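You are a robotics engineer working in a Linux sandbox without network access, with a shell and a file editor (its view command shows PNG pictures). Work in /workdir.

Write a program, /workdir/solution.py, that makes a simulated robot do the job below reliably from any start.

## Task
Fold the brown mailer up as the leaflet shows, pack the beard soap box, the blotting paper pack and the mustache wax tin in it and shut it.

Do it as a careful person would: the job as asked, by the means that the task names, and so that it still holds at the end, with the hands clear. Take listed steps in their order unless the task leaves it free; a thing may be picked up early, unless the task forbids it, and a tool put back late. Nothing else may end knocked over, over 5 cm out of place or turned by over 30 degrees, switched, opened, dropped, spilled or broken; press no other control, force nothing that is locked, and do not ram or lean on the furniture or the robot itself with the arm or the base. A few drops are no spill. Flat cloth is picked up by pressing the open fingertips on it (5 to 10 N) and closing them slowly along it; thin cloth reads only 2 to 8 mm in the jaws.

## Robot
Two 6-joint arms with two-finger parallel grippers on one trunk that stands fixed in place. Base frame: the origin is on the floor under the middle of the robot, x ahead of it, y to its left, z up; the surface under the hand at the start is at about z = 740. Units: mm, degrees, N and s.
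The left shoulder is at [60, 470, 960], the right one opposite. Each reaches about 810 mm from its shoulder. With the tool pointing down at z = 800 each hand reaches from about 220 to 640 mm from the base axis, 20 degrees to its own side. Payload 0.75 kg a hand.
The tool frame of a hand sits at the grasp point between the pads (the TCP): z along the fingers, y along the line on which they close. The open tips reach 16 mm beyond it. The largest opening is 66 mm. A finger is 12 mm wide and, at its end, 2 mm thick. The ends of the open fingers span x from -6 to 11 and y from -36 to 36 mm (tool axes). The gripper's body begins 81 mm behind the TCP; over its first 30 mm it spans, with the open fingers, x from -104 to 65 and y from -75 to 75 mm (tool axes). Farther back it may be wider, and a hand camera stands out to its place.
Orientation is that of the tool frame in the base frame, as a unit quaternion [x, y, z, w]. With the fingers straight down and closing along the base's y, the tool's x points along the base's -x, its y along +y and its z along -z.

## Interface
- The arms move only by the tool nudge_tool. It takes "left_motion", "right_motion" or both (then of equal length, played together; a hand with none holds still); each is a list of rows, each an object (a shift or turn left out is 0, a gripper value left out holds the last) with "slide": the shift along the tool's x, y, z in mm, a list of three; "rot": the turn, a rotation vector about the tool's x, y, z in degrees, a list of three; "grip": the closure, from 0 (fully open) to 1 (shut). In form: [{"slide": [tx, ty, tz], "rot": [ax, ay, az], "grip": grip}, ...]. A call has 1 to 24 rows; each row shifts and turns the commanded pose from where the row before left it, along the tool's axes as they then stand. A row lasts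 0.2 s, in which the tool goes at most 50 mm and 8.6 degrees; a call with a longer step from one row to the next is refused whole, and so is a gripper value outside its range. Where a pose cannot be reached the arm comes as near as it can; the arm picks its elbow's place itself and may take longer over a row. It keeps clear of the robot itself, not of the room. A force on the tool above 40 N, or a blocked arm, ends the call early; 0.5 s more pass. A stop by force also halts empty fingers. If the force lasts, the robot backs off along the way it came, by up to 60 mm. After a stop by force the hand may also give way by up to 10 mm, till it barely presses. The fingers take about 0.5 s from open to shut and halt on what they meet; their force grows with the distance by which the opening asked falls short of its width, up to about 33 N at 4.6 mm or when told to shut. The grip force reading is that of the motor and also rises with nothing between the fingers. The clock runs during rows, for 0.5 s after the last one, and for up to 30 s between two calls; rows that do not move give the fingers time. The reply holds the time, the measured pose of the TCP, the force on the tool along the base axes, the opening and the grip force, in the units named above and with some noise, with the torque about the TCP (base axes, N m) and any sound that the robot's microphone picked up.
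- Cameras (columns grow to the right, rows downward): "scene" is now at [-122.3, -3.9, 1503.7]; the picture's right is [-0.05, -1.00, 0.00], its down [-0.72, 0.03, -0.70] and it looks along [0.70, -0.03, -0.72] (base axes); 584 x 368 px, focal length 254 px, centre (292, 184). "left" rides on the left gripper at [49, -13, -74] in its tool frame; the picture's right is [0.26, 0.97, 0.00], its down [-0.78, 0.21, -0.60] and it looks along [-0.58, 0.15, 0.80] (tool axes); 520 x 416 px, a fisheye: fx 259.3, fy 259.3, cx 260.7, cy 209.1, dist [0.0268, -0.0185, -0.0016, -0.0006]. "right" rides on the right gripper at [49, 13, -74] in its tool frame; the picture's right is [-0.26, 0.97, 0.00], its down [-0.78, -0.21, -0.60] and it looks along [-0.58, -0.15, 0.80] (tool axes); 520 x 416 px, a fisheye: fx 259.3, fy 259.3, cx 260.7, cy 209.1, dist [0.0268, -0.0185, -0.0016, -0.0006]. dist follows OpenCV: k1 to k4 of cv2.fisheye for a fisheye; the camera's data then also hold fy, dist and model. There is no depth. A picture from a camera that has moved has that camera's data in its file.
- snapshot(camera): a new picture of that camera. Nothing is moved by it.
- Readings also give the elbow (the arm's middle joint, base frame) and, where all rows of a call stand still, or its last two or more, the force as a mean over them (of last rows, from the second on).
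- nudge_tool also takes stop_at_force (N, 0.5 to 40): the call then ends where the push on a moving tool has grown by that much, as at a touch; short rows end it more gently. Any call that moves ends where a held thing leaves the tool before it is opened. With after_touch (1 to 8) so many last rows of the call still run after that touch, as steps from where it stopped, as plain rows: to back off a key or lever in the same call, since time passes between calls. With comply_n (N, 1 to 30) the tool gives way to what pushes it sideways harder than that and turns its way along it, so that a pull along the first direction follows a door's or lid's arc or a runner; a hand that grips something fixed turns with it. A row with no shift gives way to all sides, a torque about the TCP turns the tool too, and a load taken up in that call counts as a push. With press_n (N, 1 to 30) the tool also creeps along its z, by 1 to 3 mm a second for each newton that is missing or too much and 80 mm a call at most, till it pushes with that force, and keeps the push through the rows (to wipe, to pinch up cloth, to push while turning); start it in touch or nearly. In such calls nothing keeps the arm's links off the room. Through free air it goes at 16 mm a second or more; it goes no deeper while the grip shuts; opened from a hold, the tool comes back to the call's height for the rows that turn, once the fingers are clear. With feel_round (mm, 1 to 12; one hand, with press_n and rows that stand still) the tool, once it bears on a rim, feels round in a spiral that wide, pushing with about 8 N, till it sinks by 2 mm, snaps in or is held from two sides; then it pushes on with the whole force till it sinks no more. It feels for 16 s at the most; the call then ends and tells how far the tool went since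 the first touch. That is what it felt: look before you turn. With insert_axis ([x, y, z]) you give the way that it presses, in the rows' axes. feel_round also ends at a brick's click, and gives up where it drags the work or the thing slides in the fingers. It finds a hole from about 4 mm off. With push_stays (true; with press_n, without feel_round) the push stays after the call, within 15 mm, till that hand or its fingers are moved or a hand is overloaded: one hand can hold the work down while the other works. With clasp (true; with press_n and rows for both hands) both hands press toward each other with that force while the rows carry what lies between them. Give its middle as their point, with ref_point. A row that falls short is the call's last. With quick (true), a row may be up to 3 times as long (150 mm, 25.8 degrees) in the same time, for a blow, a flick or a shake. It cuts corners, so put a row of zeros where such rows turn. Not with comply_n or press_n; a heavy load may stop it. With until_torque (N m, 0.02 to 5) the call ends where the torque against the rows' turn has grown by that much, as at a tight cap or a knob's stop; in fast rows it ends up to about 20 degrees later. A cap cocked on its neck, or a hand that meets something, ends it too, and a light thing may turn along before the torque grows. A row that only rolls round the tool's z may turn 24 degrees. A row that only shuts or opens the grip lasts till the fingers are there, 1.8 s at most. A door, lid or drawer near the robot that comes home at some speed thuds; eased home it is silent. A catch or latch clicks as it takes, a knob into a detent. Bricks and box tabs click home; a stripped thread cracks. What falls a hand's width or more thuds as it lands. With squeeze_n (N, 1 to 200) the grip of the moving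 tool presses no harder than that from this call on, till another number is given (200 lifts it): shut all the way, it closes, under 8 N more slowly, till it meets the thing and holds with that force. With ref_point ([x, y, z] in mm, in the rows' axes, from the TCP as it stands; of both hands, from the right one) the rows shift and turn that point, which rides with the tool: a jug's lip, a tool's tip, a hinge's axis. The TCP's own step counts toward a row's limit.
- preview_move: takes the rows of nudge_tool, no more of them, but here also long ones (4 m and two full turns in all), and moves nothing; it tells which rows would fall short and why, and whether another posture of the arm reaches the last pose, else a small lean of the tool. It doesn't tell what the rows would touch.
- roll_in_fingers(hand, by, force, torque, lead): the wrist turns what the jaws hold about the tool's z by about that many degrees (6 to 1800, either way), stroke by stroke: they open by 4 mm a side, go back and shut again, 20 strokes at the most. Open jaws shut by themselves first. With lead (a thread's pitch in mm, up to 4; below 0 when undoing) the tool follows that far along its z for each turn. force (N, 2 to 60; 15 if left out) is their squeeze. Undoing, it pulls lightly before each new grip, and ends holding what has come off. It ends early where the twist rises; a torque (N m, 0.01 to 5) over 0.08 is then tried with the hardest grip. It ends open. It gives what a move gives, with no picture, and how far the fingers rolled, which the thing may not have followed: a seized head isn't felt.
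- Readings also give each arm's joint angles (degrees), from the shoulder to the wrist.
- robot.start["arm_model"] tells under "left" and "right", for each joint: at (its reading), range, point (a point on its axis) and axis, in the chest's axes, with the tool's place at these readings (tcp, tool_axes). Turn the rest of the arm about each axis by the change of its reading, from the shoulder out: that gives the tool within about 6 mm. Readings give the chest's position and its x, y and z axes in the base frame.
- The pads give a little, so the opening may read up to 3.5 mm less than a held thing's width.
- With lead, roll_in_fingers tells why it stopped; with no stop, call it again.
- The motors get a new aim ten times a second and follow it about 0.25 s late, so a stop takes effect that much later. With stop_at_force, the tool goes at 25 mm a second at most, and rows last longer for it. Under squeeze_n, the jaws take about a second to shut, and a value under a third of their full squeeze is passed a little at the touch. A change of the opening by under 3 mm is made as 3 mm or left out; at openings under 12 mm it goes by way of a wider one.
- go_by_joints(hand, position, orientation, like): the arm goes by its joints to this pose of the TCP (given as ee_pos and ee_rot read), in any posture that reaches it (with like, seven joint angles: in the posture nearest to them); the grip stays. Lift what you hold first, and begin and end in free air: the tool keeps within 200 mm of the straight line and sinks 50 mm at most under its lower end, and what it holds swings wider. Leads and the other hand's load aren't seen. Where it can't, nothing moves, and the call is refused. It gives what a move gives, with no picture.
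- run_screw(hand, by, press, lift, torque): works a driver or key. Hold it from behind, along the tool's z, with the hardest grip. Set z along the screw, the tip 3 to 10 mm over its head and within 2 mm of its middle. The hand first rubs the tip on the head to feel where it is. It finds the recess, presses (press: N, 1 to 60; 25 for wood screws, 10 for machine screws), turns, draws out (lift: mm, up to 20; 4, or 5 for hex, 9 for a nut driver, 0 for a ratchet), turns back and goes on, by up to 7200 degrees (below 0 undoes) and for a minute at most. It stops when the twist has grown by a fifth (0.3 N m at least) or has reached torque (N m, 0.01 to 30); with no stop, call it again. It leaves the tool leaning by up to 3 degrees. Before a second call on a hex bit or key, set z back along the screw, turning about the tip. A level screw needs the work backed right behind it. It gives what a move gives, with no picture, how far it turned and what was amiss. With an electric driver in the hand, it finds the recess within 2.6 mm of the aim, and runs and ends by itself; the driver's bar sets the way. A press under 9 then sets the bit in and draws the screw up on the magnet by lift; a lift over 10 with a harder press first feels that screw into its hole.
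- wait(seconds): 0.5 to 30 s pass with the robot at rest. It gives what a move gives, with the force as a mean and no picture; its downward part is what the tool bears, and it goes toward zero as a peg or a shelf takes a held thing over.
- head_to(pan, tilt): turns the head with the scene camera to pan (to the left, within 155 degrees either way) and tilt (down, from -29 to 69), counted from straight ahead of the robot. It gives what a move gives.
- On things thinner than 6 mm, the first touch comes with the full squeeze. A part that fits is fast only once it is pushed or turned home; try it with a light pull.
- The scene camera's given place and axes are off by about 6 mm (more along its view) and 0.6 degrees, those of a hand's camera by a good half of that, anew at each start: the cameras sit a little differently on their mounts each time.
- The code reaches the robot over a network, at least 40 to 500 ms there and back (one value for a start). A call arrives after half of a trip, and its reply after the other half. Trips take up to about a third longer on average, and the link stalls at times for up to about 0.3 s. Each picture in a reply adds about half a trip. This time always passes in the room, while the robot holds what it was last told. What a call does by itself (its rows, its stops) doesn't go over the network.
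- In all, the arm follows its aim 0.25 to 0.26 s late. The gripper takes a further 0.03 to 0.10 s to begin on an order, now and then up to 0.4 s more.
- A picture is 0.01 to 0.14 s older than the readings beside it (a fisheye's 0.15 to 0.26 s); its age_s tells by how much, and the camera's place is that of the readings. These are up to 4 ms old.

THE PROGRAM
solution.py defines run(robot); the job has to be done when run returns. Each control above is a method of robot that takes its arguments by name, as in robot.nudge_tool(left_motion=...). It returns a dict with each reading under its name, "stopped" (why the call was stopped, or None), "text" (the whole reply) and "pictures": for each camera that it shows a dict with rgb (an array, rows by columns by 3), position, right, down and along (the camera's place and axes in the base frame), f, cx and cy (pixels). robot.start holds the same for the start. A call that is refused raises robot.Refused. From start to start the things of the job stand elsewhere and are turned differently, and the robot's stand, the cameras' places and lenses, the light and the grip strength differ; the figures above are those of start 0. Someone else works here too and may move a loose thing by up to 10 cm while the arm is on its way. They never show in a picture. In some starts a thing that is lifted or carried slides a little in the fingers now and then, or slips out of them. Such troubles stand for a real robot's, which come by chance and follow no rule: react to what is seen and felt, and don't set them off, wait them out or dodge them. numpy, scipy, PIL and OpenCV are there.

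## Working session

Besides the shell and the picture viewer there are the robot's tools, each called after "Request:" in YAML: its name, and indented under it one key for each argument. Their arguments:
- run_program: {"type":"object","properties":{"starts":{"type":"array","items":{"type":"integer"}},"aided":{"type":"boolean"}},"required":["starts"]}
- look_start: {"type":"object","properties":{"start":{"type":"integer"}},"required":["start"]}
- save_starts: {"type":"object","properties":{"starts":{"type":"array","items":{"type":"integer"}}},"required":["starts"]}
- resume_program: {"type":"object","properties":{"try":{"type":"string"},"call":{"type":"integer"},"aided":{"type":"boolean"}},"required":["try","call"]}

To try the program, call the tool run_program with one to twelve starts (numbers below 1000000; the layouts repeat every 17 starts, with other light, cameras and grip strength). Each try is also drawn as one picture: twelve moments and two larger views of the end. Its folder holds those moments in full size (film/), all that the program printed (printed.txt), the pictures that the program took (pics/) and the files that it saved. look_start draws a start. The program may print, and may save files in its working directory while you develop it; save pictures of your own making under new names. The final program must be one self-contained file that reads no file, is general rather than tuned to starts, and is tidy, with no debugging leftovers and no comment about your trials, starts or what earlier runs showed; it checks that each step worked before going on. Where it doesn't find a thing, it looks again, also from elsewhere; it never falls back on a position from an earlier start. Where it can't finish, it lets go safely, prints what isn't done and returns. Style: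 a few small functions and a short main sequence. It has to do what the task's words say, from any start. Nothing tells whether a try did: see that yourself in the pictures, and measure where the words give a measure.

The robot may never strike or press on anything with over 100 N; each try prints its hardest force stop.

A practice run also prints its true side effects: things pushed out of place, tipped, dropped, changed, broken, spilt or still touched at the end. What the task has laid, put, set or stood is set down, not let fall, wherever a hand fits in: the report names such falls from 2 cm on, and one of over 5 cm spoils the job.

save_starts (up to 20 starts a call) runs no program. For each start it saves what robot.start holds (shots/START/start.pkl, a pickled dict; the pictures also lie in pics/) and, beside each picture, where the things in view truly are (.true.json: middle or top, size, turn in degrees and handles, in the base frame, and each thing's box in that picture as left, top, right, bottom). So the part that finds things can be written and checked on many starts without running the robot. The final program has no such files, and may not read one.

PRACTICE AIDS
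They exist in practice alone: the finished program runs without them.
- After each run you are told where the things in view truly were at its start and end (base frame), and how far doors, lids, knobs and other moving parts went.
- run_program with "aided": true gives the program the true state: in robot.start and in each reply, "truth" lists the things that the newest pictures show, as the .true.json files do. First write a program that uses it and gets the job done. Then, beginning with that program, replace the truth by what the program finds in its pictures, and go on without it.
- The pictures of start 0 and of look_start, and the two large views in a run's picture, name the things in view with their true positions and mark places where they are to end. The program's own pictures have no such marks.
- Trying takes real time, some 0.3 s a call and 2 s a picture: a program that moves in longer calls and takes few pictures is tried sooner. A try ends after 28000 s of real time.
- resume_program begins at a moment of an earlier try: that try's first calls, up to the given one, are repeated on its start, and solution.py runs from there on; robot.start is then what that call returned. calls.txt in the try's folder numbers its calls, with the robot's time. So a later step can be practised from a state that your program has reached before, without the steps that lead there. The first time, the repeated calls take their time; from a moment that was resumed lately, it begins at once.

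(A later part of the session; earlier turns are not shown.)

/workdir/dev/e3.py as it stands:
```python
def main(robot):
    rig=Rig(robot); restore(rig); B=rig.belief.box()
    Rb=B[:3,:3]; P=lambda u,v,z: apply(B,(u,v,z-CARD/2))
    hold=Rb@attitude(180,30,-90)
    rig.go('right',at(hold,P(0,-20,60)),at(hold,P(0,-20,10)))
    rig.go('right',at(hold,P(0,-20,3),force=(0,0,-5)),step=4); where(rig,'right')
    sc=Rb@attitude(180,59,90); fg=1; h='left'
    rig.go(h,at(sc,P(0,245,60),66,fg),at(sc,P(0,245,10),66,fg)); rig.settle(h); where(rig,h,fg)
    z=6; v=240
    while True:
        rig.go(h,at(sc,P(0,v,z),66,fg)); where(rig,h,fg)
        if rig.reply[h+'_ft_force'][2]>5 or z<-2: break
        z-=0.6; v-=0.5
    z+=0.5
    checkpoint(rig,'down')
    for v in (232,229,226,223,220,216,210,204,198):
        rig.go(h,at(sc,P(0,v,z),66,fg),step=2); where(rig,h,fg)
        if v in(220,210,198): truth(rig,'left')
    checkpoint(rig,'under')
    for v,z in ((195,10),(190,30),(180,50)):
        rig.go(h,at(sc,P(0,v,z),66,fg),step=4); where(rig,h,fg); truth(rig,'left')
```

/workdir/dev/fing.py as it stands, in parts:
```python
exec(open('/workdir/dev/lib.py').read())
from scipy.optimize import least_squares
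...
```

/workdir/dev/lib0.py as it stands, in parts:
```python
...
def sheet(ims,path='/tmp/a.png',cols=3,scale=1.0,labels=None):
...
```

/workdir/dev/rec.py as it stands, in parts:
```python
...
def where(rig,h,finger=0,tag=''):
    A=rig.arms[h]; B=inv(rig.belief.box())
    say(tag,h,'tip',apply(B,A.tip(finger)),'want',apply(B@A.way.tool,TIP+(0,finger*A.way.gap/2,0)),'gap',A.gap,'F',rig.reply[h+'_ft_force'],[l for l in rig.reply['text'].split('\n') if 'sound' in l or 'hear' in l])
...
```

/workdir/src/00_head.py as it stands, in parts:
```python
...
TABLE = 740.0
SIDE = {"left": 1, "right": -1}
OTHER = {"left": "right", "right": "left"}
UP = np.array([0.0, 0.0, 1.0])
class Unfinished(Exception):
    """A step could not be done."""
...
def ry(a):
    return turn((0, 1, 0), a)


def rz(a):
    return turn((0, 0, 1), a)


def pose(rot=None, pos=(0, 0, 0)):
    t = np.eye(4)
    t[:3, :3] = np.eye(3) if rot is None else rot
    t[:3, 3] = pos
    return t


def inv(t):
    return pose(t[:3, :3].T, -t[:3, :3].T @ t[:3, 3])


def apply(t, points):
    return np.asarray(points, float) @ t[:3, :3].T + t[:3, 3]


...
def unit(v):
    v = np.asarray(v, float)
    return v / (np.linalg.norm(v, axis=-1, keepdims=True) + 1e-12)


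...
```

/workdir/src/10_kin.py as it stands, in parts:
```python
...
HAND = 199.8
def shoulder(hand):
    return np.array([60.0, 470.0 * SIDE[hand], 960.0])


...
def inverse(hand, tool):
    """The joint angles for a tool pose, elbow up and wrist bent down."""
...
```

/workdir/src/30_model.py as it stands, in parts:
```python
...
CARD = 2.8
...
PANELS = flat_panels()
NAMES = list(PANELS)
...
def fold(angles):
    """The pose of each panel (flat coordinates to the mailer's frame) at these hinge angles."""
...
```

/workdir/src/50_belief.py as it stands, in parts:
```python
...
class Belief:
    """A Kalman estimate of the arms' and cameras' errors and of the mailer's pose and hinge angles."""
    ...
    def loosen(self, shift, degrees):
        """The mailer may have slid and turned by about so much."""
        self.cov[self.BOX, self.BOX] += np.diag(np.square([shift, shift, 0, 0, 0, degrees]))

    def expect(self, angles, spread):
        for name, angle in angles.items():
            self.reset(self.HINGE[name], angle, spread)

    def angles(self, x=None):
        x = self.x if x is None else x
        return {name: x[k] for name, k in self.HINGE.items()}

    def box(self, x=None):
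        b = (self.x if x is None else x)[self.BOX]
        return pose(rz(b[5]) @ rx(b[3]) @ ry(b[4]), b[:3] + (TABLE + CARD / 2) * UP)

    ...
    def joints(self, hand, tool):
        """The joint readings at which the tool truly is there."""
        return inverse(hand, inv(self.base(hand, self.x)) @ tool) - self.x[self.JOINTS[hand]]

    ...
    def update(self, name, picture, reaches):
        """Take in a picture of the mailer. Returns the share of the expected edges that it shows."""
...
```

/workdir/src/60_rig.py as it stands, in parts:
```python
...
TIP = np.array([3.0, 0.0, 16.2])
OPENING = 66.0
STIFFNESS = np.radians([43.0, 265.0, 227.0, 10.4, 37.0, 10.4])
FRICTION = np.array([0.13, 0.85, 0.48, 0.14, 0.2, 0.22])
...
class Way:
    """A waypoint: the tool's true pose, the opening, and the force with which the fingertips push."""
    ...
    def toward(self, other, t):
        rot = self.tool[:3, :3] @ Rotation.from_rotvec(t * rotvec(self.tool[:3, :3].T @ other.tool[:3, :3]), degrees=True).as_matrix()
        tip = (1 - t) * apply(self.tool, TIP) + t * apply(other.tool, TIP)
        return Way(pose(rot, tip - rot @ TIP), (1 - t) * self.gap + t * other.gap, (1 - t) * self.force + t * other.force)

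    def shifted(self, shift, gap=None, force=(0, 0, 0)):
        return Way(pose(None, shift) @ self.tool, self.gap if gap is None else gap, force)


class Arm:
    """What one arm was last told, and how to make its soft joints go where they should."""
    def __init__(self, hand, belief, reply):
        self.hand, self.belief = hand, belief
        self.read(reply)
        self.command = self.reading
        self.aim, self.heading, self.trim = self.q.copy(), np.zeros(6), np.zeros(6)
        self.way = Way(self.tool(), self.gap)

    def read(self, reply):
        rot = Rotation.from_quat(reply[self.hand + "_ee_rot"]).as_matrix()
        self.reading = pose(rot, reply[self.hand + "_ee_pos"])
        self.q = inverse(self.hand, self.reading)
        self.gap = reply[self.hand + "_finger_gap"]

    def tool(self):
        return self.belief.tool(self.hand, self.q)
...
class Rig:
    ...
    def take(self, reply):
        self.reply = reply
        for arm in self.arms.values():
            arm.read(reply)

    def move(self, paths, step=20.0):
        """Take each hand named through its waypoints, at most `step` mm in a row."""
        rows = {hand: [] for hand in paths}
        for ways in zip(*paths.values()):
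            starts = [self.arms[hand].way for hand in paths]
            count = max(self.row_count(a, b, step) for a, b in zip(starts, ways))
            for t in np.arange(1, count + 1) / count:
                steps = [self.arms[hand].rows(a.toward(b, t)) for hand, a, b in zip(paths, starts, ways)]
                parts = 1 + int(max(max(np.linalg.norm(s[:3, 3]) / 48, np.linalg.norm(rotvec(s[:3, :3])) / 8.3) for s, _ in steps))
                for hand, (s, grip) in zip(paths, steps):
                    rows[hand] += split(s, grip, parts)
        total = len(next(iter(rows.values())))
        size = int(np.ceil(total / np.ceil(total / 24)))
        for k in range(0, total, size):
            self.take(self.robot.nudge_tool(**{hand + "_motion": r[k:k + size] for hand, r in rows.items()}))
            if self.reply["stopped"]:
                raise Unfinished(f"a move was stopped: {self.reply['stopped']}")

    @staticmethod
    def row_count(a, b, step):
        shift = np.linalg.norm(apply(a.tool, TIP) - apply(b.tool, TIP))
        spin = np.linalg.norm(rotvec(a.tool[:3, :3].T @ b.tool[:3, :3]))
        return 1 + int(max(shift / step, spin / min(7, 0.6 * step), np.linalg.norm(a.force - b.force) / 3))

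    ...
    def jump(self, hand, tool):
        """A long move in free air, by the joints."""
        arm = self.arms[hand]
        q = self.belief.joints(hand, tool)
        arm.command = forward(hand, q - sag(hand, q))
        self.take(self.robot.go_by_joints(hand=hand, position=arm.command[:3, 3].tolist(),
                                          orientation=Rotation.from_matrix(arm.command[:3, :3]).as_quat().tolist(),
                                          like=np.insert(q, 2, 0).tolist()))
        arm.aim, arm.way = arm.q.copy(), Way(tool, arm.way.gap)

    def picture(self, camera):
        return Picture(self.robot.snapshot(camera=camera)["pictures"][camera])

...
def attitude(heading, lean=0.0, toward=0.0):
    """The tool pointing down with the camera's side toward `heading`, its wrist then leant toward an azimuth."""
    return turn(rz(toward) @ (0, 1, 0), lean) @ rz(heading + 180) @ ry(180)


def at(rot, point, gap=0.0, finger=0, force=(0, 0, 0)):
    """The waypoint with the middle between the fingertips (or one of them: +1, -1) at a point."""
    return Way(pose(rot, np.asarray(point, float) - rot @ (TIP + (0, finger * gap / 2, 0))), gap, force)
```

```bash
cd /workdir; python - <<'E'
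s=open('src/60_rig.py').read()
s=s.replace("STIFFNESS = np.radians([43.0, 265.0, 227.0, 10.4, 37.0, 10.4])","STIFFNESS = np.radians([70.0, 265.0, 220.0, 28.0, 70.0, 10.0])")
s=s.replace("return Way(pose(rot, tip - rot @ TIP), (1 - t) * self.gap + t * other.gap, (1 - t) * self.force + t * other.force)","return Way(pose(rot, tip - rot @ TIP), other.gap, (1 - t) * self.force + t * other.force)")
s=s.replace('''        self.read(reply)
        self.command = self.reading
        self.aim, self.heading, self.trim = self.q.copy(), np.zeros(6), np.zeros(6)
        self.way = Way(self.tool(), self.gap)
''','''        self.read(reply)
        self.restart(self.reading, OPENING)

    def restart(self, command, gap):
        self.command, self.way = command, Way(self.tool(), gap)
        self.aim, self.heading, self.trim = self.q.copy(), np.zeros(6), np.zeros(6)
''')
s=s.replace('''        self.gap = reply[self.hand + "_finger_gap"]
''','''        self.gap = reply[self.hand + "_finger_gap"]
        self.force = np.array(reply[self.hand + "_ft_force"])
''')
s=s.replace('''            if self.reply["stopped"]:
                raise''','''            if self.reply["stopped"]:
                for hand in paths:
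                    self.arms[hand].restart(self.arms[hand].reading, self.arms[hand].way.gap)
                raise''')
s=s.replace('''    def picture(self, camera):''','''    def swing(self, hand, way):
        """A move in free air, straight in the joints."""
        start, end = (self.belief.joints(hand, w.tool) for w in (self.arms[hand].way, way))
        self.arms[hand].trim[:] = 0
        count = 1 + int(max(np.abs(end - start) * (2, 2, 2, 1, 1, 1)) / 7)
        self.go(hand, *[Way(self.belief.tool(hand, q), way.gap) for q in np.linspace(start, end, count + 1)[1:]], step=45)

    def feel(self, hand, way, force, direction=-UP, reach=12.0, step=0.7):
        """Creep on from a waypoint until something pushes back with that force. Returns the waypoint reached."""
        arm = self.arms[hand]
        self.go(hand, way.shifted(-2 * direction), way, step=3)
        idle = min(-arm.force @ direction, 4.0)
        for depth in np.arange(step, reach, step):
            self.go(hand, way.shifted(depth * direction))
            if -arm.force @ direction - idle > force:
                return arm.way
        raise Unfinished("a fingertip met nothing where it should have")

    def pause(self, seconds):
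        self.take(self.robot.wait(seconds=seconds))

    def picture(self, camera):''')
s=s.replace('''        arm.aim, arm.way = arm.q.copy(), Way(tool, arm.way.gap)
''','''        arm.restart(arm.command, arm.way.gap)
''')
open('src/60_rig.py','w').write(s)
E
cat > src/65_hand.py <<'E'
class Hand:
    """An arm at work on the mailer. Places are given as for the left hand, in the mailer's frame."""

    def __init__(self, rig, name):
        self.rig, self.name, self.arm, self.side = rig, name, rig.arms[name], SIDE[name]
        self.mirror = np.array([1, self.side, 1])

    def way(self, point, stance, gap=0.0, finger=0, force=(0, 0, 0)):
        box, (heading, lean, toward) = self.rig.belief.box(), stance
        rot = box[:3, :3] @ attitude(heading * self.side, lean, toward * self.side)
        return at(rot, apply(box, point * self.mirror), gap, finger * self.side, self.along(force))

    def along(self, vector):
        return self.rig.belief.box()[:3, :3] @ (vector * self.mirror)

    def tip(self, finger=0):
        return apply(inv(self.rig.belief.box()), self.arm.tip(finger * self.side)) * self.mirror

    def go(self, *ways, step=12.0):
        self.rig.go(self.name, *ways, step=step)

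    def swing(self, way):
        self.rig.swing(self.name, way)

    def shift(self, vector, gap=None, step=20.0):
        self.go(self.arm.way.shifted(self.along(vector), gap), step=step)

    def home(self):
        self.swing(home(self.name))

    def hold(self, point, stance, above=(0, 0, 60), force=6.0):
        """Press a place of the flat card on the table with the shut fingertips."""
        point = np.array([*point, 6.0])
        self.swing(self.way(point + above, stance))
        self.go(self.way(point + 4 * UP, stance), step=20)
        self.rig.feel(self.name, self.way(point, stance), force)


def spot(panel, point, angles):
    """Where a point of a panel, given in the flat blank, lies at these hinge angles."""
    return apply(fold(angles)[panel], point)


E
cat > dev/dry.py <<'E'
"""Dry run: a fake robot that follows the waypoints, with clearances to the card, table, platform and other hand."""
exec(open('/workdir/dev/lib.py').read())
from scipy.spatial import ConvexHull,cKDTree
from scipy.ndimage import distance_transform_edt as edt
def bx(x,y,z): return np.array([(a,b,c) for a in x for b in y for c in z],float)
FING=np.array([(x,y,16.5) for x in(-1.5,7.5) for y in(0,2)]+[(-25,y,-43) for y in(0,25)]+[(19,0,-30),(19,21,-30),(27,1,-50),(27,25,-50)]+[(x,y,-72) for x in(-19,19) for y in(6.5,25)],float)
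def hulls(hand,gap):
    s=SIDE[hand]
    return {'f+':FING+(0,gap/2,0),'f-':(FING+(0,gap/2,0))*(1,-1,1),'rail':bx((-17,17),(-74,74),(-72,-97)),'d405':bx((-112,-65),(-35,35),(-97,-137)),
      'motor':bx((-65,12),(-20,20),(-97,-135)),'eye':bx((43,67),(-13*s-12,-13*s+12),(-70,-94)),'stalk':bx((17,45),(-13*s-6,-13*s+6),(-80,-97)),'wrist':bx((-35,35),(-35,35),(-135,-230))}
def surf(V,d):
    H=ConvexHull(V); out=[]
    for t in V[H.simplices]:
        n=int(max(np.linalg.norm(t-np.roll(t,1,0),axis=1))/d)+1
        out+=[t[0]+(t[1]-t[0])*i/n+(t[2]-t[0])*j/n for i in range(n+1) for j in range(n+1-i)]
    out=np.array(out); _,k=np.unique(np.round(out/d*1.3),axis=0,return_index=True); return np.vstack([out[k],V])
_C={}
def cloud(hand,gap):
    key=(hand,round(gap))
    if key not in _C:
        d={}
        for n,V in hulls(hand,round(gap)).items():
            p=surf(V,2.5 if n[0]=='f' else 5)
            if n[0]=='f': d['tip'+n[1]]=p[p[:,2]>6]; d[n]=p[p[:,2]<=6]
            else: d[n]=p
        _C[key]=(list(d),np.vstack(list(d.values())),np.concatenate([[k]*len(p) for k,p in enumerate(d.values())]))
    return _C[key]
def _sd(n):
    m=np.zeros((1000,1200),np.uint8); cv2.fillPoly(m,[np.round((np.array(PANELS[n][3])+(300,250))*16).astype(np.int32)],1,shift=3); return (edt(m==0)/2).astype(np.float32)
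SD={n:_sd(n) for n in NAMES}
def panel_dist(n,T,P):
    p=apply(inv(T),P); c=np.round((p[:,:2]+(300,250))*2).astype(int); cc=np.clip(c,0,(1199,999))
    return np.hypot(SD[n][cc[:,1],cc[:,0]]+np.abs(c-cc).sum(1)/2,np.maximum(np.abs(p[:,2])-CARD/2,0))
def clearances(state,hand):
    """{(part, thing): distance}"""
    tool,gap=state[hand]; names,P,lab=cloud(hand,gap); P=apply(tool,P); out={}
    def add(thing,d):
        if d.min()<14:
            for k in np.unique(lab[d<14]): out[names[k],thing]=d[lab==k].min()
    poses=fold(state['angles'])
    for n in NAMES:
        T=state['box']@poses[n]
        if n!='floor' and abs(T[2,2]-1)<1e-4 and abs(T[2,3]-741.4)<.5: continue
        add(n,panel_dist(n,T,P))
    add('table',P[:,2]-TABLE); add('platform',np.hypot(np.maximum(P[:,0]-175,0),np.maximum(np.abs(P[:,2]-825)-9,0)))
    t2,g2=state[OTHER[hand]]
    if np.linalg.norm(t2[:3,3]-tool[:3,3])<420:
        d=cKDTree(apply(t2,cloud(OTHER[hand],g2)[1][::3])).query(P,distance_upper_bound=45)[0]; add('other+25',d-25)
    return out
def draw(state,az=200,el=30,size=(400,330),scale=0.85,centre=(0,0,70)):
    R=ry(el)@rz(-az); B=inv(state['box']); faces=[]
    poses=fold(state['angles'])
    for n in NAMES:
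        o=np.array(PANELS[n][3],float); T=poses[n]; faces.append((apply(T,np.c_[o,0*o[:,0]]),np.array([205,160,105]),T[:3,2],-500 if abs(T[2,2]-1)<1e-3 and abs(T[2,3])<.5 else 0))
    for h in SIDE:
        tool,gap=state[h]
        for V in hulls(h,gap).values():
            V=apply(B@tool,V); H=ConvexHull(V)
            for t,e in zip(V[H.simplices],H.equations):
                if (R@e[:3])[0]>0: faces.append((t,np.array([90,110,170] if h=='left' else [90,160,110]),e[:3],0))
    im=np.full((size[1],size[0],3),250,np.uint8); zb=np.full(im.shape[:2],-1e9); yy,xx=np.mgrid[:size[1],:size[0]]
    for V,col,n,bias in faces:
        p=(V-centre)@R.T; q=np.c_[size[0]/2+p[:,1]*scale,size[1]/2-p[:,2]*scale]; nn=R@n
        if abs(nn[0])<1e-3: nn[0]=1e-3
        m=np.zeros(im.shape[:2],np.uint8); pts=[np.round(q*4).astype(np.int32)]; cv2.fillPoly(m,pts,1,shift=2)
        if len(V)>3: cv2.polylines(m,pts,True,2,1,shift=2)
        w=np.nonzero(m); dep=np.clip(p[0,0]-(nn[1]*(xx[w]-q[0,0])-nn[2]*(yy[w]-q[0,1]))/scale/nn[0],p[:,0].min(),p[:,0].max()); ok=dep>zb[w]
        w=(w[0][ok],w[1][ok]); zb[w]=dep[ok]; im[w]=(col*(0.65+0.35*abs(n@unit([-.3,.5,.8]))))[None]*np.where(m[w]==2,.5,1)[:,None]
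    return im
class Dry(Rig):
    def __init__(s,box=(300,0,0),angles={}):
        s.belief=Belief(); s.belief.x[s.belief.BOX]=box[0],box[1],0,0,0,box[2]; s.belief.expect(angles,1); s.states=[]; s.label=''
        s.arms={h:Arm(h,s.belief,s._reply({k:home(k) for k in SIDE})) for h in SIDE}
    def _reply(s,ways):
        r={}
        for h,w in ways.items(): r.update({h+'_ee_rot':Rotation.from_matrix(w.tool[:3,:3]).as_quat(),h+'_ee_pos':w.tool[:3,3],h+'_finger_gap':w.gap,h+'_ft_force':[0,0,0]})
        return r
    def move(s,paths,step=20):
        for ways in zip(*paths.values()):
            starts=[s.arms[h].way for h in paths]; n=max(s.row_count(a,b,8) for a,b in zip(starts,ways)); a0=s.belief.angles(); a1=dict(a0)
            for w in ways: a1.update(getattr(w,'angles',{}))
            for t in np.arange(1,n+1)/n:
                for h,a,b in zip(paths,starts,ways): s.arms[h].way=a.toward(b,t)
                s.states.append(dict(label=s.label,moving=list(paths),end=t==1,box=s.belief.box(),angles={k:a0[k]+(a1[k]-a0[k])*t for k in a0},**{h:(s.arms[h].way.tool,s.arms[h].way.gap) for h in SIDE}))
            s.belief.expect(a1,1)
        s.take(s._reply({h:s.arms[h].way for h in SIDE}))
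    def settle(s,*a,**k): pass
    def pause(s,t): pass
    def look(s,*a,**k): return 1
    def feel(s,hand,way,force,direction=-UP,*a,**k):
        s.go(hand,way); return way
    def report(s,limit=8,only=None):
        for label in dict.fromkeys(st['label'] for st in s.states):
            if only and not any(label.startswith(o) for o in only): continue
            worst={}; Q={h:[] for h in SIDE}
            for i,st in enumerate(s.states):
                if st['label']!=label: continue
                for h in SIDE:
                    q=inverse(h,st[h][0]); w=np.linalg.norm(apply(st[h][0],(0,0,-HAND))-shoulder(h))
                    if h in st['moving']: Q[h].append([w,*q])
                    for (part,thing),d in clearances(st,h).items():
                        k=(h[0]+':'+part,thing)
                        if d<limit and d<worst.get(k,(99,))[0]-.01: worst[k]=(d,i)
            ids=[i for i,st in enumerate(s.states) if st['label']==label]
            txt=f'{label} [{ids[0]}-{ids[-1]}]'
            for h,q in Q.items():
                if q: q=np.array(q); txt+=f' {h[0]}: reach {q[:,0].max():.0f} roll {q[:,4].min():.0f}..{q[:,4].max():.0f} bend {q[:,5].min():.0f}..{q[:,5].max():.0f} twist {q[:,6].min():.0f}..{q[:,6].max():.0f}'+(' ELBOW' if q[:,3].max()>172 else '')
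            print(txt); w=[f'{k[0]}/{k[1].replace("left ","L").replace("right ","R")} {d:.0f}@{i}' for k,(d,i) in worst.items() if not(k[1] in('table','floor') and d>-1.5 and ('tip' in k[0] or d>2 and ':f' in k[0]))]
            if w: print('    ',', '.join(w))
    def show(s,ids,views=((200,30),),cols=4,**k): sheet([draw(s.states[i],a,e,**k) for a,e in views for i in ids],cols=cols,labels=list(ids)*len(views))
_last=[None]; _spot=spot; _way=Hand.way
def spot(panel,point,angles): _last[0]=angles; return _spot(panel,point,angles)
def _way2(s,*a,**k):
    w=_way(s,*a,**k)
    if _last[0] is not None: w.angles={n.replace('left',s.name):v for n,v in _last[0].items()}; _last[0]=None
    return w
Hand.way=_way2
def mark(rig,label,**k): rig.label=label
def say(*a): pass
E
```

```text
(no output)
```

```bash
cd /workdir; cat > src/80_steps.py <<'E'
# ---------------------------------------------------------------- folding

NEAR, BENCH = (290, 0), (375, 0)


def drag(rig, left, right, centre):
    """Slide the mailer to a place and square it, a fingertip on each flat side wall."""
    for hand in (left, right):
        hand.hold((0, 120), (180, 25, 90))
    start = rig.belief.box()
    goal = np.array([*centre, 0, 0, 0, 0])
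    paths = {left.name: [], right.name: []}
    for x in np.linspace(rig.belief.x[Belief.BOX], goal, 6)[1:]:
        rig.belief.x[Belief.BOX] = x
        for hand in (left, right):
            tip = apply(hand.arm.way.tool, TIP)
            paths[hand.name].append(hand.arm.way.shifted(apply(rig.belief.box() @ inv(start), tip) - tip))
    rig.move(paths, step=6)
    rig.belief.loosen(5, 2)
    rig.move({hand.name: [hand.arm.way.shifted(60 * UP)] for hand in (left, right)})


def pry(hand, panel, edge, inward, stance, finger, angles, push=4.0):
    """Lift a flat panel by the friction of one open fingertip against its cut edge."""
    rig, edge, inward = hand.rig, np.array([*edge, 0.0]), unit([*inward, 0])

    def way(point, force=(0, 0, 0)):
        return hand.way(point, stance, OPENING, finger, force)

    outside = edge - 7 * inward
    hand.swing(way(outside + 60 * UP))
    hand.go(way(outside + 8 * UP), step=20)
    rig.feel(hand.name, way(outside + 4 * UP), 2.0)
    level = (hand.tip(finger)[2] + 0.6) * UP
    hand.go(way(edge + level), way(edge + level, push * inward), step=2)
    arc = []
    for t in (0.1, 0.25, 0.5, 0.75, 1):
        part = {name: t * angle for name, angle in angles.items()}
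        radial = fold(part)[panel][:3, :3] @ inward
        arc.append(way(spot(panel, edge, part) + level, push * radial))
    hand.go(*arc, step=5)
    rig.pause(3)
    hand.shift(-20 * radial, step=5)


def raise_back_wall(rig, left, right):
    right.hold((-25, 55), (180, 40, 90))
    pry(left, "left wing", (220, 93), (-0.94, -0.34), (110, 27, 70), 1, {"back": 32, "lid": 20})
    mark(rig, 'under')
    rig.belief.expect({"back": 13, "lid": 7}, 5)

    def behind(back):
        point = spot("tuck", (243, 62, -10), {"back": back, "lid": min(15, back / 2)})
        return left.way(point, (90, np.interp(back, (10, 30), (50, 80)), 90))

    left.shift((10, 60, 0))
    left.swing(left.way((243, 130, 40), (90, 50, 90)))
    left.go(left.way((243, 100, 12), (90, 50, 90)), left.way((243, 62, 12), (90, 50, 90)))
    mark(rig, 'lift')
    left.go(*map(behind, range(15, 91, 15)))
    mark(rig, 'slide')
    shift = np.array([*BENCH, 0]) - (*NEAR, 0)
    rig.move({hand.name: [hand.arm.way.shifted(shift)] for hand in (left, right)}, step=6)
    rig.belief.x[Belief.BOX][:3] += shift
    rig.belief.loosen(6, 4)
    mark(rig, 'on')
    left.go(behind(100), behind(110))
    right.shift((-20, 110, 50))
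    mark(rig, 'over')
    left.go(*map(behind, (120, 130, 140, 147)))
    rig.pause(6)
    mark(rig, 'back')
    left.go(*map(behind, (130, 115, 100, 85, 70)))
    left.shift((0, 100, 0))
    mark(rig, 'done')


E
cat > /tmp/d.py <<'E'
exec(open('/workdir/dev/dry.py').read())
rig=Dry((317,-7,4)); left,right=Hand(rig,'left'),Hand(rig,'right')
mark(rig,'drag'); drag(rig,left,right,NEAR); mark(rig,'pry'); raise_back_wall(rig,left,right)
rig.report()
ids=[max(i for i,s in enumerate(rig.states) if s['label']==l) for l in('pry','under','lift','over')]
rig.show(ids,((200,30),(90,10)),scale=.65,centre=(50,0,90))
E
time python /tmp/d.py
```

```text
drag [0-110] l: reach 412 roll 1..55 bend 18..80 twist 2..26 r: reach 413 roll 1..52 bend 23..80 twist -4..25
pry [111-197] l: reach 549 roll 28..36 bend 27..67 twist -52..20 r: reach 355 roll 41..107 bend 23..29 twist -48..9
     l:tip+/Lwing 1@178, l:tip+/lid 7@194
under [198-235] l: reach 536 roll 29..66 bend 49..67 twist -112..-46
     l:f-/lid 4@235, l:f+/tuck 4@235, l:f-/tuck 1@235
lift [236-278] l: reach 534 roll 66..117 bend 49..66 twist -150..-107
     l:f-/lid 3@261, l:f+/tuck 0@238, l:f-/tuck 0@236, l:tip-/tuck 0@241, l:tip+/tuck 0@241, l:f-/Lwing 7@253, l:tip-/lid 8@267, r:d405/Rwing 0@266, r:motor/Rwing 0@277
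slide [279-289] l: reach 400 roll 106..115 bend 62..63 twist -149..-139 r: reach 405 roll 81..104 bend 24..28 twist -46..-29
     l:f-/tuck 6@279, r:d405/Rwing 2@279, r:motor/Rwing 0@279, r:wrist/Rwing 0@281, r:rail/lid 0@284, r:rail/Rwing 0@284, r:f+/back 0@285, r:f-/back 0@286, r:f+/lid 0@285, r:f+/Rback ear 0@285, r:f-/Rback ear 0@285, r:f+/Rwing 0@285, r:rail/Rback ear 2@287, r:tip+/back 0@288, r:tip-/back 0@288, r:stalk/Rwing 0@289
on [290-315] l: reach 395 roll 107..115 bend 63..64 twist -151..-141 r: reach 399 roll 78..82 bend 29..34 twist -37..-30
     l:tip+/tuck 6@299, l:f+/tuck 5@299, l:tip-/tuck 1@298, l:f-/tuck 0@290, r:d405/Rwing 0@290, r:motor/Rwing 0@290, r:wrist/Rwing 0@293, r:rail/lid 0@297, r:rail/Rwing 0@298, r:rail/tuck 5@300, r:f+/Rwing 8@305
over [316-333] l: reach 343 roll 116..132 bend 64..73 twist -173..-152
     l:tip+/tuck 3@333, l:f+/tuck 3@333, l:tip-/tuck 1@318, l:f-/tuck 0@316, l:f+/lid 6@333
back [334-381] l: reach 458 roll 92..131 bend 63..74 twist -171..-131
     l:f+/lid 6@335, l:tip+/tuck 3@334, l:f+/tuck 3@334, l:tip-/tuck 1@343, l:f-/tuck 0@336, l:tip+/lid 8@336, l:f-/lid 6@365, l:tip-/lid 8@364
real	0m7.656s
user	0m7.480s
sys	0m0.214s
```

```bash
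cd /workdir; ls; ls src dev; wc -l src/* dev/*.py; cat src/00_head.py src/10_kin.py src/30_model.py
```

```text
dev
pics
runs
shots
solution.py
src
start0
dev:
build.py
cal1.pkl
cal1.py
cal2.py
cal3.py
cal4.pkl
cal4.py
cal5.py
dry.py
e1.py
e2.py
e3.py
e4.py
e5.py
e6.py
e7.py
e_cal.py
fing.py
geo.py
kin.py
lib.py
lib0.py
mosaic.png
mosaic.py
poses004.pkl
rec.py
show.py
true_poses.npy

src:
00_head.py
10_kin.py
30_model.py
40_vision.py
50_belief.py
60_rig.py
65_hand.py
70_setup.py
80_steps.py
   70 src/00_head.py
   53 src/10_kin.py
  106 src/30_model.py
  150 src/40_vision.py
  144 src/50_belief.py
  180 src/60_rig.py
   43 src/65_hand.py
   26 src/70_setup.py
   77 src/80_steps.py
   11 dev/build.py
   14 dev/cal1.py
   38 dev/cal2.py
   14 dev/cal3.py
   23 dev/cal4.py
   19 dev/cal5.py
  119 dev/dry.py
   14 dev/e1.py
   22 dev/e2.py
   21 dev/e3.py
   14 dev/e4.py
    9 dev/e5.py
   19 dev/e6.py
   11 dev/e7.py
   40 dev/e_cal.py
   50 dev/fing.py
   31 dev/geo.py
   31 dev/kin.py
   35 dev/lib.py
   53 dev/lib0.py
   69 dev/mosaic.py
   53 dev/rec.py
    6 dev/show.py
 1565 total
"""Fold a roll-end mailer with two hands, pack three things in it and shut it."""
import cv2
import numpy as np
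from scipy.ndimage import map_coordinates
from scipy.spatial.transform import Rotation

TABLE = 740.0
SIDE = {"left": 1, "right": -1}
OTHER = {"left": "right", "right": "left"}
UP = np.array([0.0, 0.0, 1.0])


class Unfinished(Exception):
    """A step could not be done."""


# ---------------------------------------------------------------- geometry

def turn(axis, degrees):
    x, y, z = np.asarray(axis, float) / np.linalg.norm(axis)
    k = np.array([[0, -z, y], [z, 0, -x], [-y, x, 0]])
    a = np.radians(degrees)
    return np.eye(3) + np.sin(a) * k + (1 - np.cos(a)) * k @ k


def rx(a):
    return turn((1, 0, 0), a)


def ry(a):
    return turn((0, 1, 0), a)


def rz(a):
    return turn((0, 0, 1), a)


def pose(rot=None, pos=(0, 0, 0)):
    t = np.eye(4)
    t[:3, :3] = np.eye(3) if rot is None else rot
    t[:3, 3] = pos
    return t


def inv(t):
    return pose(t[:3, :3].T, -t[:3, :3].T @ t[:3, 3])


def apply(t, points):
    return np.asarray(points, float) @ t[:3, :3].T + t[:3, 3]


def rotvec(rot):
    return Rotation.from_matrix(rot).as_rotvec(degrees=True)


def small_pose(x):
    """The pose of a shift x[:3] and a rotation vector x[3:]."""
    return pose(Rotation.from_rotvec(x[3:], degrees=True).as_matrix(), x[:3])


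def unit(v):
    v = np.asarray(v, float)
    return v / (np.linalg.norm(v, axis=-1, keepdims=True) + 1e-12)


def wrap(degrees):
    return (degrees + 180) % 360 - 180


# ---------------------------------------------------------------- arm kinematics

UPPER_ARM = np.array([59.55, 0.0, 300.0])
FOREARM = 300.0
HAND = 199.8


def shoulder(hand):
    return np.array([60.0, 470.0 * SIDE[hand], 960.0])


def chain(hand, q):
    """A point on each joint's axis, the axes, and the tool's pose."""
    s, p0 = SIDE[hand], shoulder(hand)
    r0 = rz(-s * q[0])
    r1 = r0 @ ry(q[1])
    r2 = r1 @ ry(q[2] - 90)
    r3 = r2 @ rx(-s * q[3])
    r4 = r3 @ ry(q[4])
    r5 = r4 @ rx(-s * q[5])
    p1 = p0 + r1 @ UPPER_ARM
    p2 = p1 + r2[:, 0] * FOREARM
    axes = [-s * UP, r0[:, 1], r1[:, 1], -s * r2[:, 0], r3[:, 1], -s * r4[:, 0]]
    tool = pose(r5 @ ry(90), p2 + r5[:, 0] * HAND)
    return np.array([p0, p0, p1, p2, p2, p2]), np.array(axes), tool


def forward(hand, q):
    return chain(hand, q)[2]


def inverse(hand, tool):
    """The joint angles for a tool pose, elbow up and wrist bent down."""
    s = SIDE[hand]
    w = tool[:3, 3] - tool[:3, 2] * HAND - shoulder(hand)
    upper, r = np.linalg.norm(UPPER_ARM), np.hypot(w[0], w[1])
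    d = min(np.hypot(r, w[2]), upper + FOREARM - 0.01)
    rise = np.arctan2(w[2], r) + np.arccos((upper ** 2 + d * d - FOREARM ** 2) / (2 * upper * d))
    heading = np.degrees(np.arctan2(w[1], w[0]))
    lean = np.degrees(np.arctan2(UPPER_ARM[2], UPPER_ARM[0]) - rise)
    dip = -np.degrees(np.arctan2(w[2] - upper * np.sin(rise), r - upper * np.cos(rise)))
    m = (rz(heading) @ ry(dip)).T @ tool[:3, :3] @ ry(-90)
    roll, bend, twist = np.degrees([np.arctan2(m[1, 0], -m[2, 0]), np.arccos(np.clip(m[0, 0], -1, 1)),
                                    np.arctan2(m[0, 1], m[0, 2])])
    return wrap(np.array([-s * heading, lean, dip - lean + 90, -s * roll, bend, -s * twist]))


def torques(hand, q, point, force):
    """The joint torques (N m) of a force at a point of the hand."""
    points, axes, tool = chain(hand, q)
    return np.cross(axes, apply(tool, point) - points) @ np.asarray(force, float) / 1000


# ---------------------------------------------------------------- the mailer's shape
# The mailer's frame lies in the middle of its floor: u (x) toward the lid, v (y) to the left.

CARD = 2.8
FLOOR_U, FLOOR_V, WALL = 56.5, 93.3, 62.9
EAR_V, WING_V, LID = 89.9, 81.9, 109.6


def both_sides(half):
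    return half + [(u, -v) for u, v in reversed(half)]


def flat_panels():
    """name: (parent, a point of the hinge, its axis, the outline in the flat blank)."""
    panels = {
        "floor": (None, (0, 0), (0, 1), [(-56.5, 93.3), (56.5, 93.3), (56.5, -93.3), (-56.5, -93.3)]),
        "front": ("floor", (-FLOOR_U, 0), (0, 1),
                  both_sides([(-109.4, 0.1), (-112.3, 7.1), (-119.4, 10), (-119.4, 89.9), (-56.5, 89.9)])),
        "back": ("floor", (FLOOR_U, 0), (0, -1), both_sides([(119.4, 89.9), (56.5, 89.9)])),
        "lid": ("back", (119.4, 0), (0, -1), both_sides([(229, 81.9), (119.4, 81.9)])),
        "tuck": ("lid", (229, 0), (0, -1),
                 both_sides([(286.5, 59), (284.5, 68), (278, 75), (268, 77.3), (229, 77.3)])),
    }
    ear = [(60, 89.9), (60.3, 138.5), (63.5, 142), (102, 142), (116, 117.5), (117.3, 89.9)]
    wing = [(121.5, 81.9), (125.3, 96), (135, 110), (150, 124), (168.5, 135.8), (204.5, 135.8), (224, 81.9)]
    for hand, s in SIDE.items():
        for name, parent, v, outline in (
                ("outer", "floor", FLOOR_V, [(-58.3, 93.3), (-58.3, 156.2), (58.3, 156.2), (58.3, 93.3)]),
                ("top", hand + " outer", 156.2, [(-54.3, 156.2), (-54.3, 163.1), (54.3, 163.1), (54.3, 156.2)]),
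                ("inner", hand + " top", 163.1, [(-54.2, 163.1), (-51.2, 225.3), (51.2, 225.3), (54.2, 163.1)]),
                ("front ear", "front", EAR_V, [(-a, b) for a, b in ear]),
                ("back ear", "back", EAR_V, ear),
                ("wing", "lid", WING_V, wing)):
            panels[f"{hand} {name}"] = (parent, (0, s * v), (s, 0), [(a, s * b) for a, b in outline])
    return panels


PANELS = flat_panels()
NAMES = list(PANELS)
HINGES = NAMES[1:]
SLOTS = [[(a * u, s * v) for u, v in ((18, 84.2), (42.3, 84.2), (42.3, 89), (18, 89))]
         for a in (1, -1) for s in (1, -1)]


def fold(angles):
    """The pose of each panel (flat coordinates to the mailer's frame) at these hinge angles."""
    poses = {"floor": np.eye(4)}
    for name in HINGES:
        parent, point, axis, _ = PANELS[name]
        rot, point = turn((*axis, 0), angles.get(name, 0)), np.array([*point, 0.0])
        poses[name] = poses[parent] @ pose(rot, point - rot @ point)
    return poses


def panel_map():
    """The flat blank as a picture of panel numbers, a pixel to half a millimetre."""
    image = np.full((1000, 1200), 255, np.uint8)
    for k, outline in [(k, PANELS[n][3]) for k, n in enumerate(NAMES)] + [(255, s) for s in SLOTS]:
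        cv2.fillPoly(image, [np.round((np.array(outline) + (300, 250)) * 16).astype(np.int32)], k, shift=3)
    return image


PANEL_MAP = panel_map()


def panel_at(points):
    cols, rows = np.round((points[..., :2] + (300, 250)) * 2).astype(int).T
    return PANEL_MAP[np.clip(rows, 0, 999), np.clip(cols, 0, 1199)].T


def cast(poses, origin, rays):
    """The number of the first panel on each ray (255: none)."""
    first, nearest = np.full(len(rays), 255), np.full(len(rays), np.inf)
    for k, name in enumerate(NAMES):
        back = inv(poses[name])
        o, d = apply(back, origin), rays @ back[:3, :3].T
        t = np.clip((np.sign(o[2]) * CARD / 2 - o[2]) / (d[:, 2] + 1e-12), -1, 2000)
        hit = (t > 0) & (t < nearest) & (panel_at(o + d * t[:, None]) == k)
        first[hit], nearest[hit] = k, t[hit]
    return first


def edge_samples(step=4.0):
    """Points on the cut edges and creases: panel, place, outward direction, and which are creases."""
    rows = []
    for k, outline in [(k, PANELS[n][3]) for k, n in enumerate(NAMES)] + [(0, s) for s in SLOTS]:
        outline = np.array(outline, float)
        for a, b in zip(outline, np.roll(outline, -1, 0)):
            length = np.linalg.norm(b - a)
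            normal = unit([b[1] - a[1], a[0] - b[0]])
            if panel_at((a + b) / 2 + normal * 1.2) == k:
                normal = -normal
            count = int((length - 2) / step)
            for t in (np.arange(count) + 1) / (count + 1):
                point = a + (b - a) * t
                beyond = panel_at(point + normal)
                if beyond == 255 or beyond < k:
                    rows.append((k, *point, *normal, beyond != 255))
    rows = np.array(rows)
    flat = np.zeros((len(rows), 1))
    return rows[:, 0].astype(int), np.hstack([rows[:, 1:3], flat]), np.hstack([rows[:, 3:5], flat]), rows[:, 5] > 0


EDGE_PANEL, EDGE_POINT, EDGE_OUT, EDGE_CREASE = edge_samples()
```

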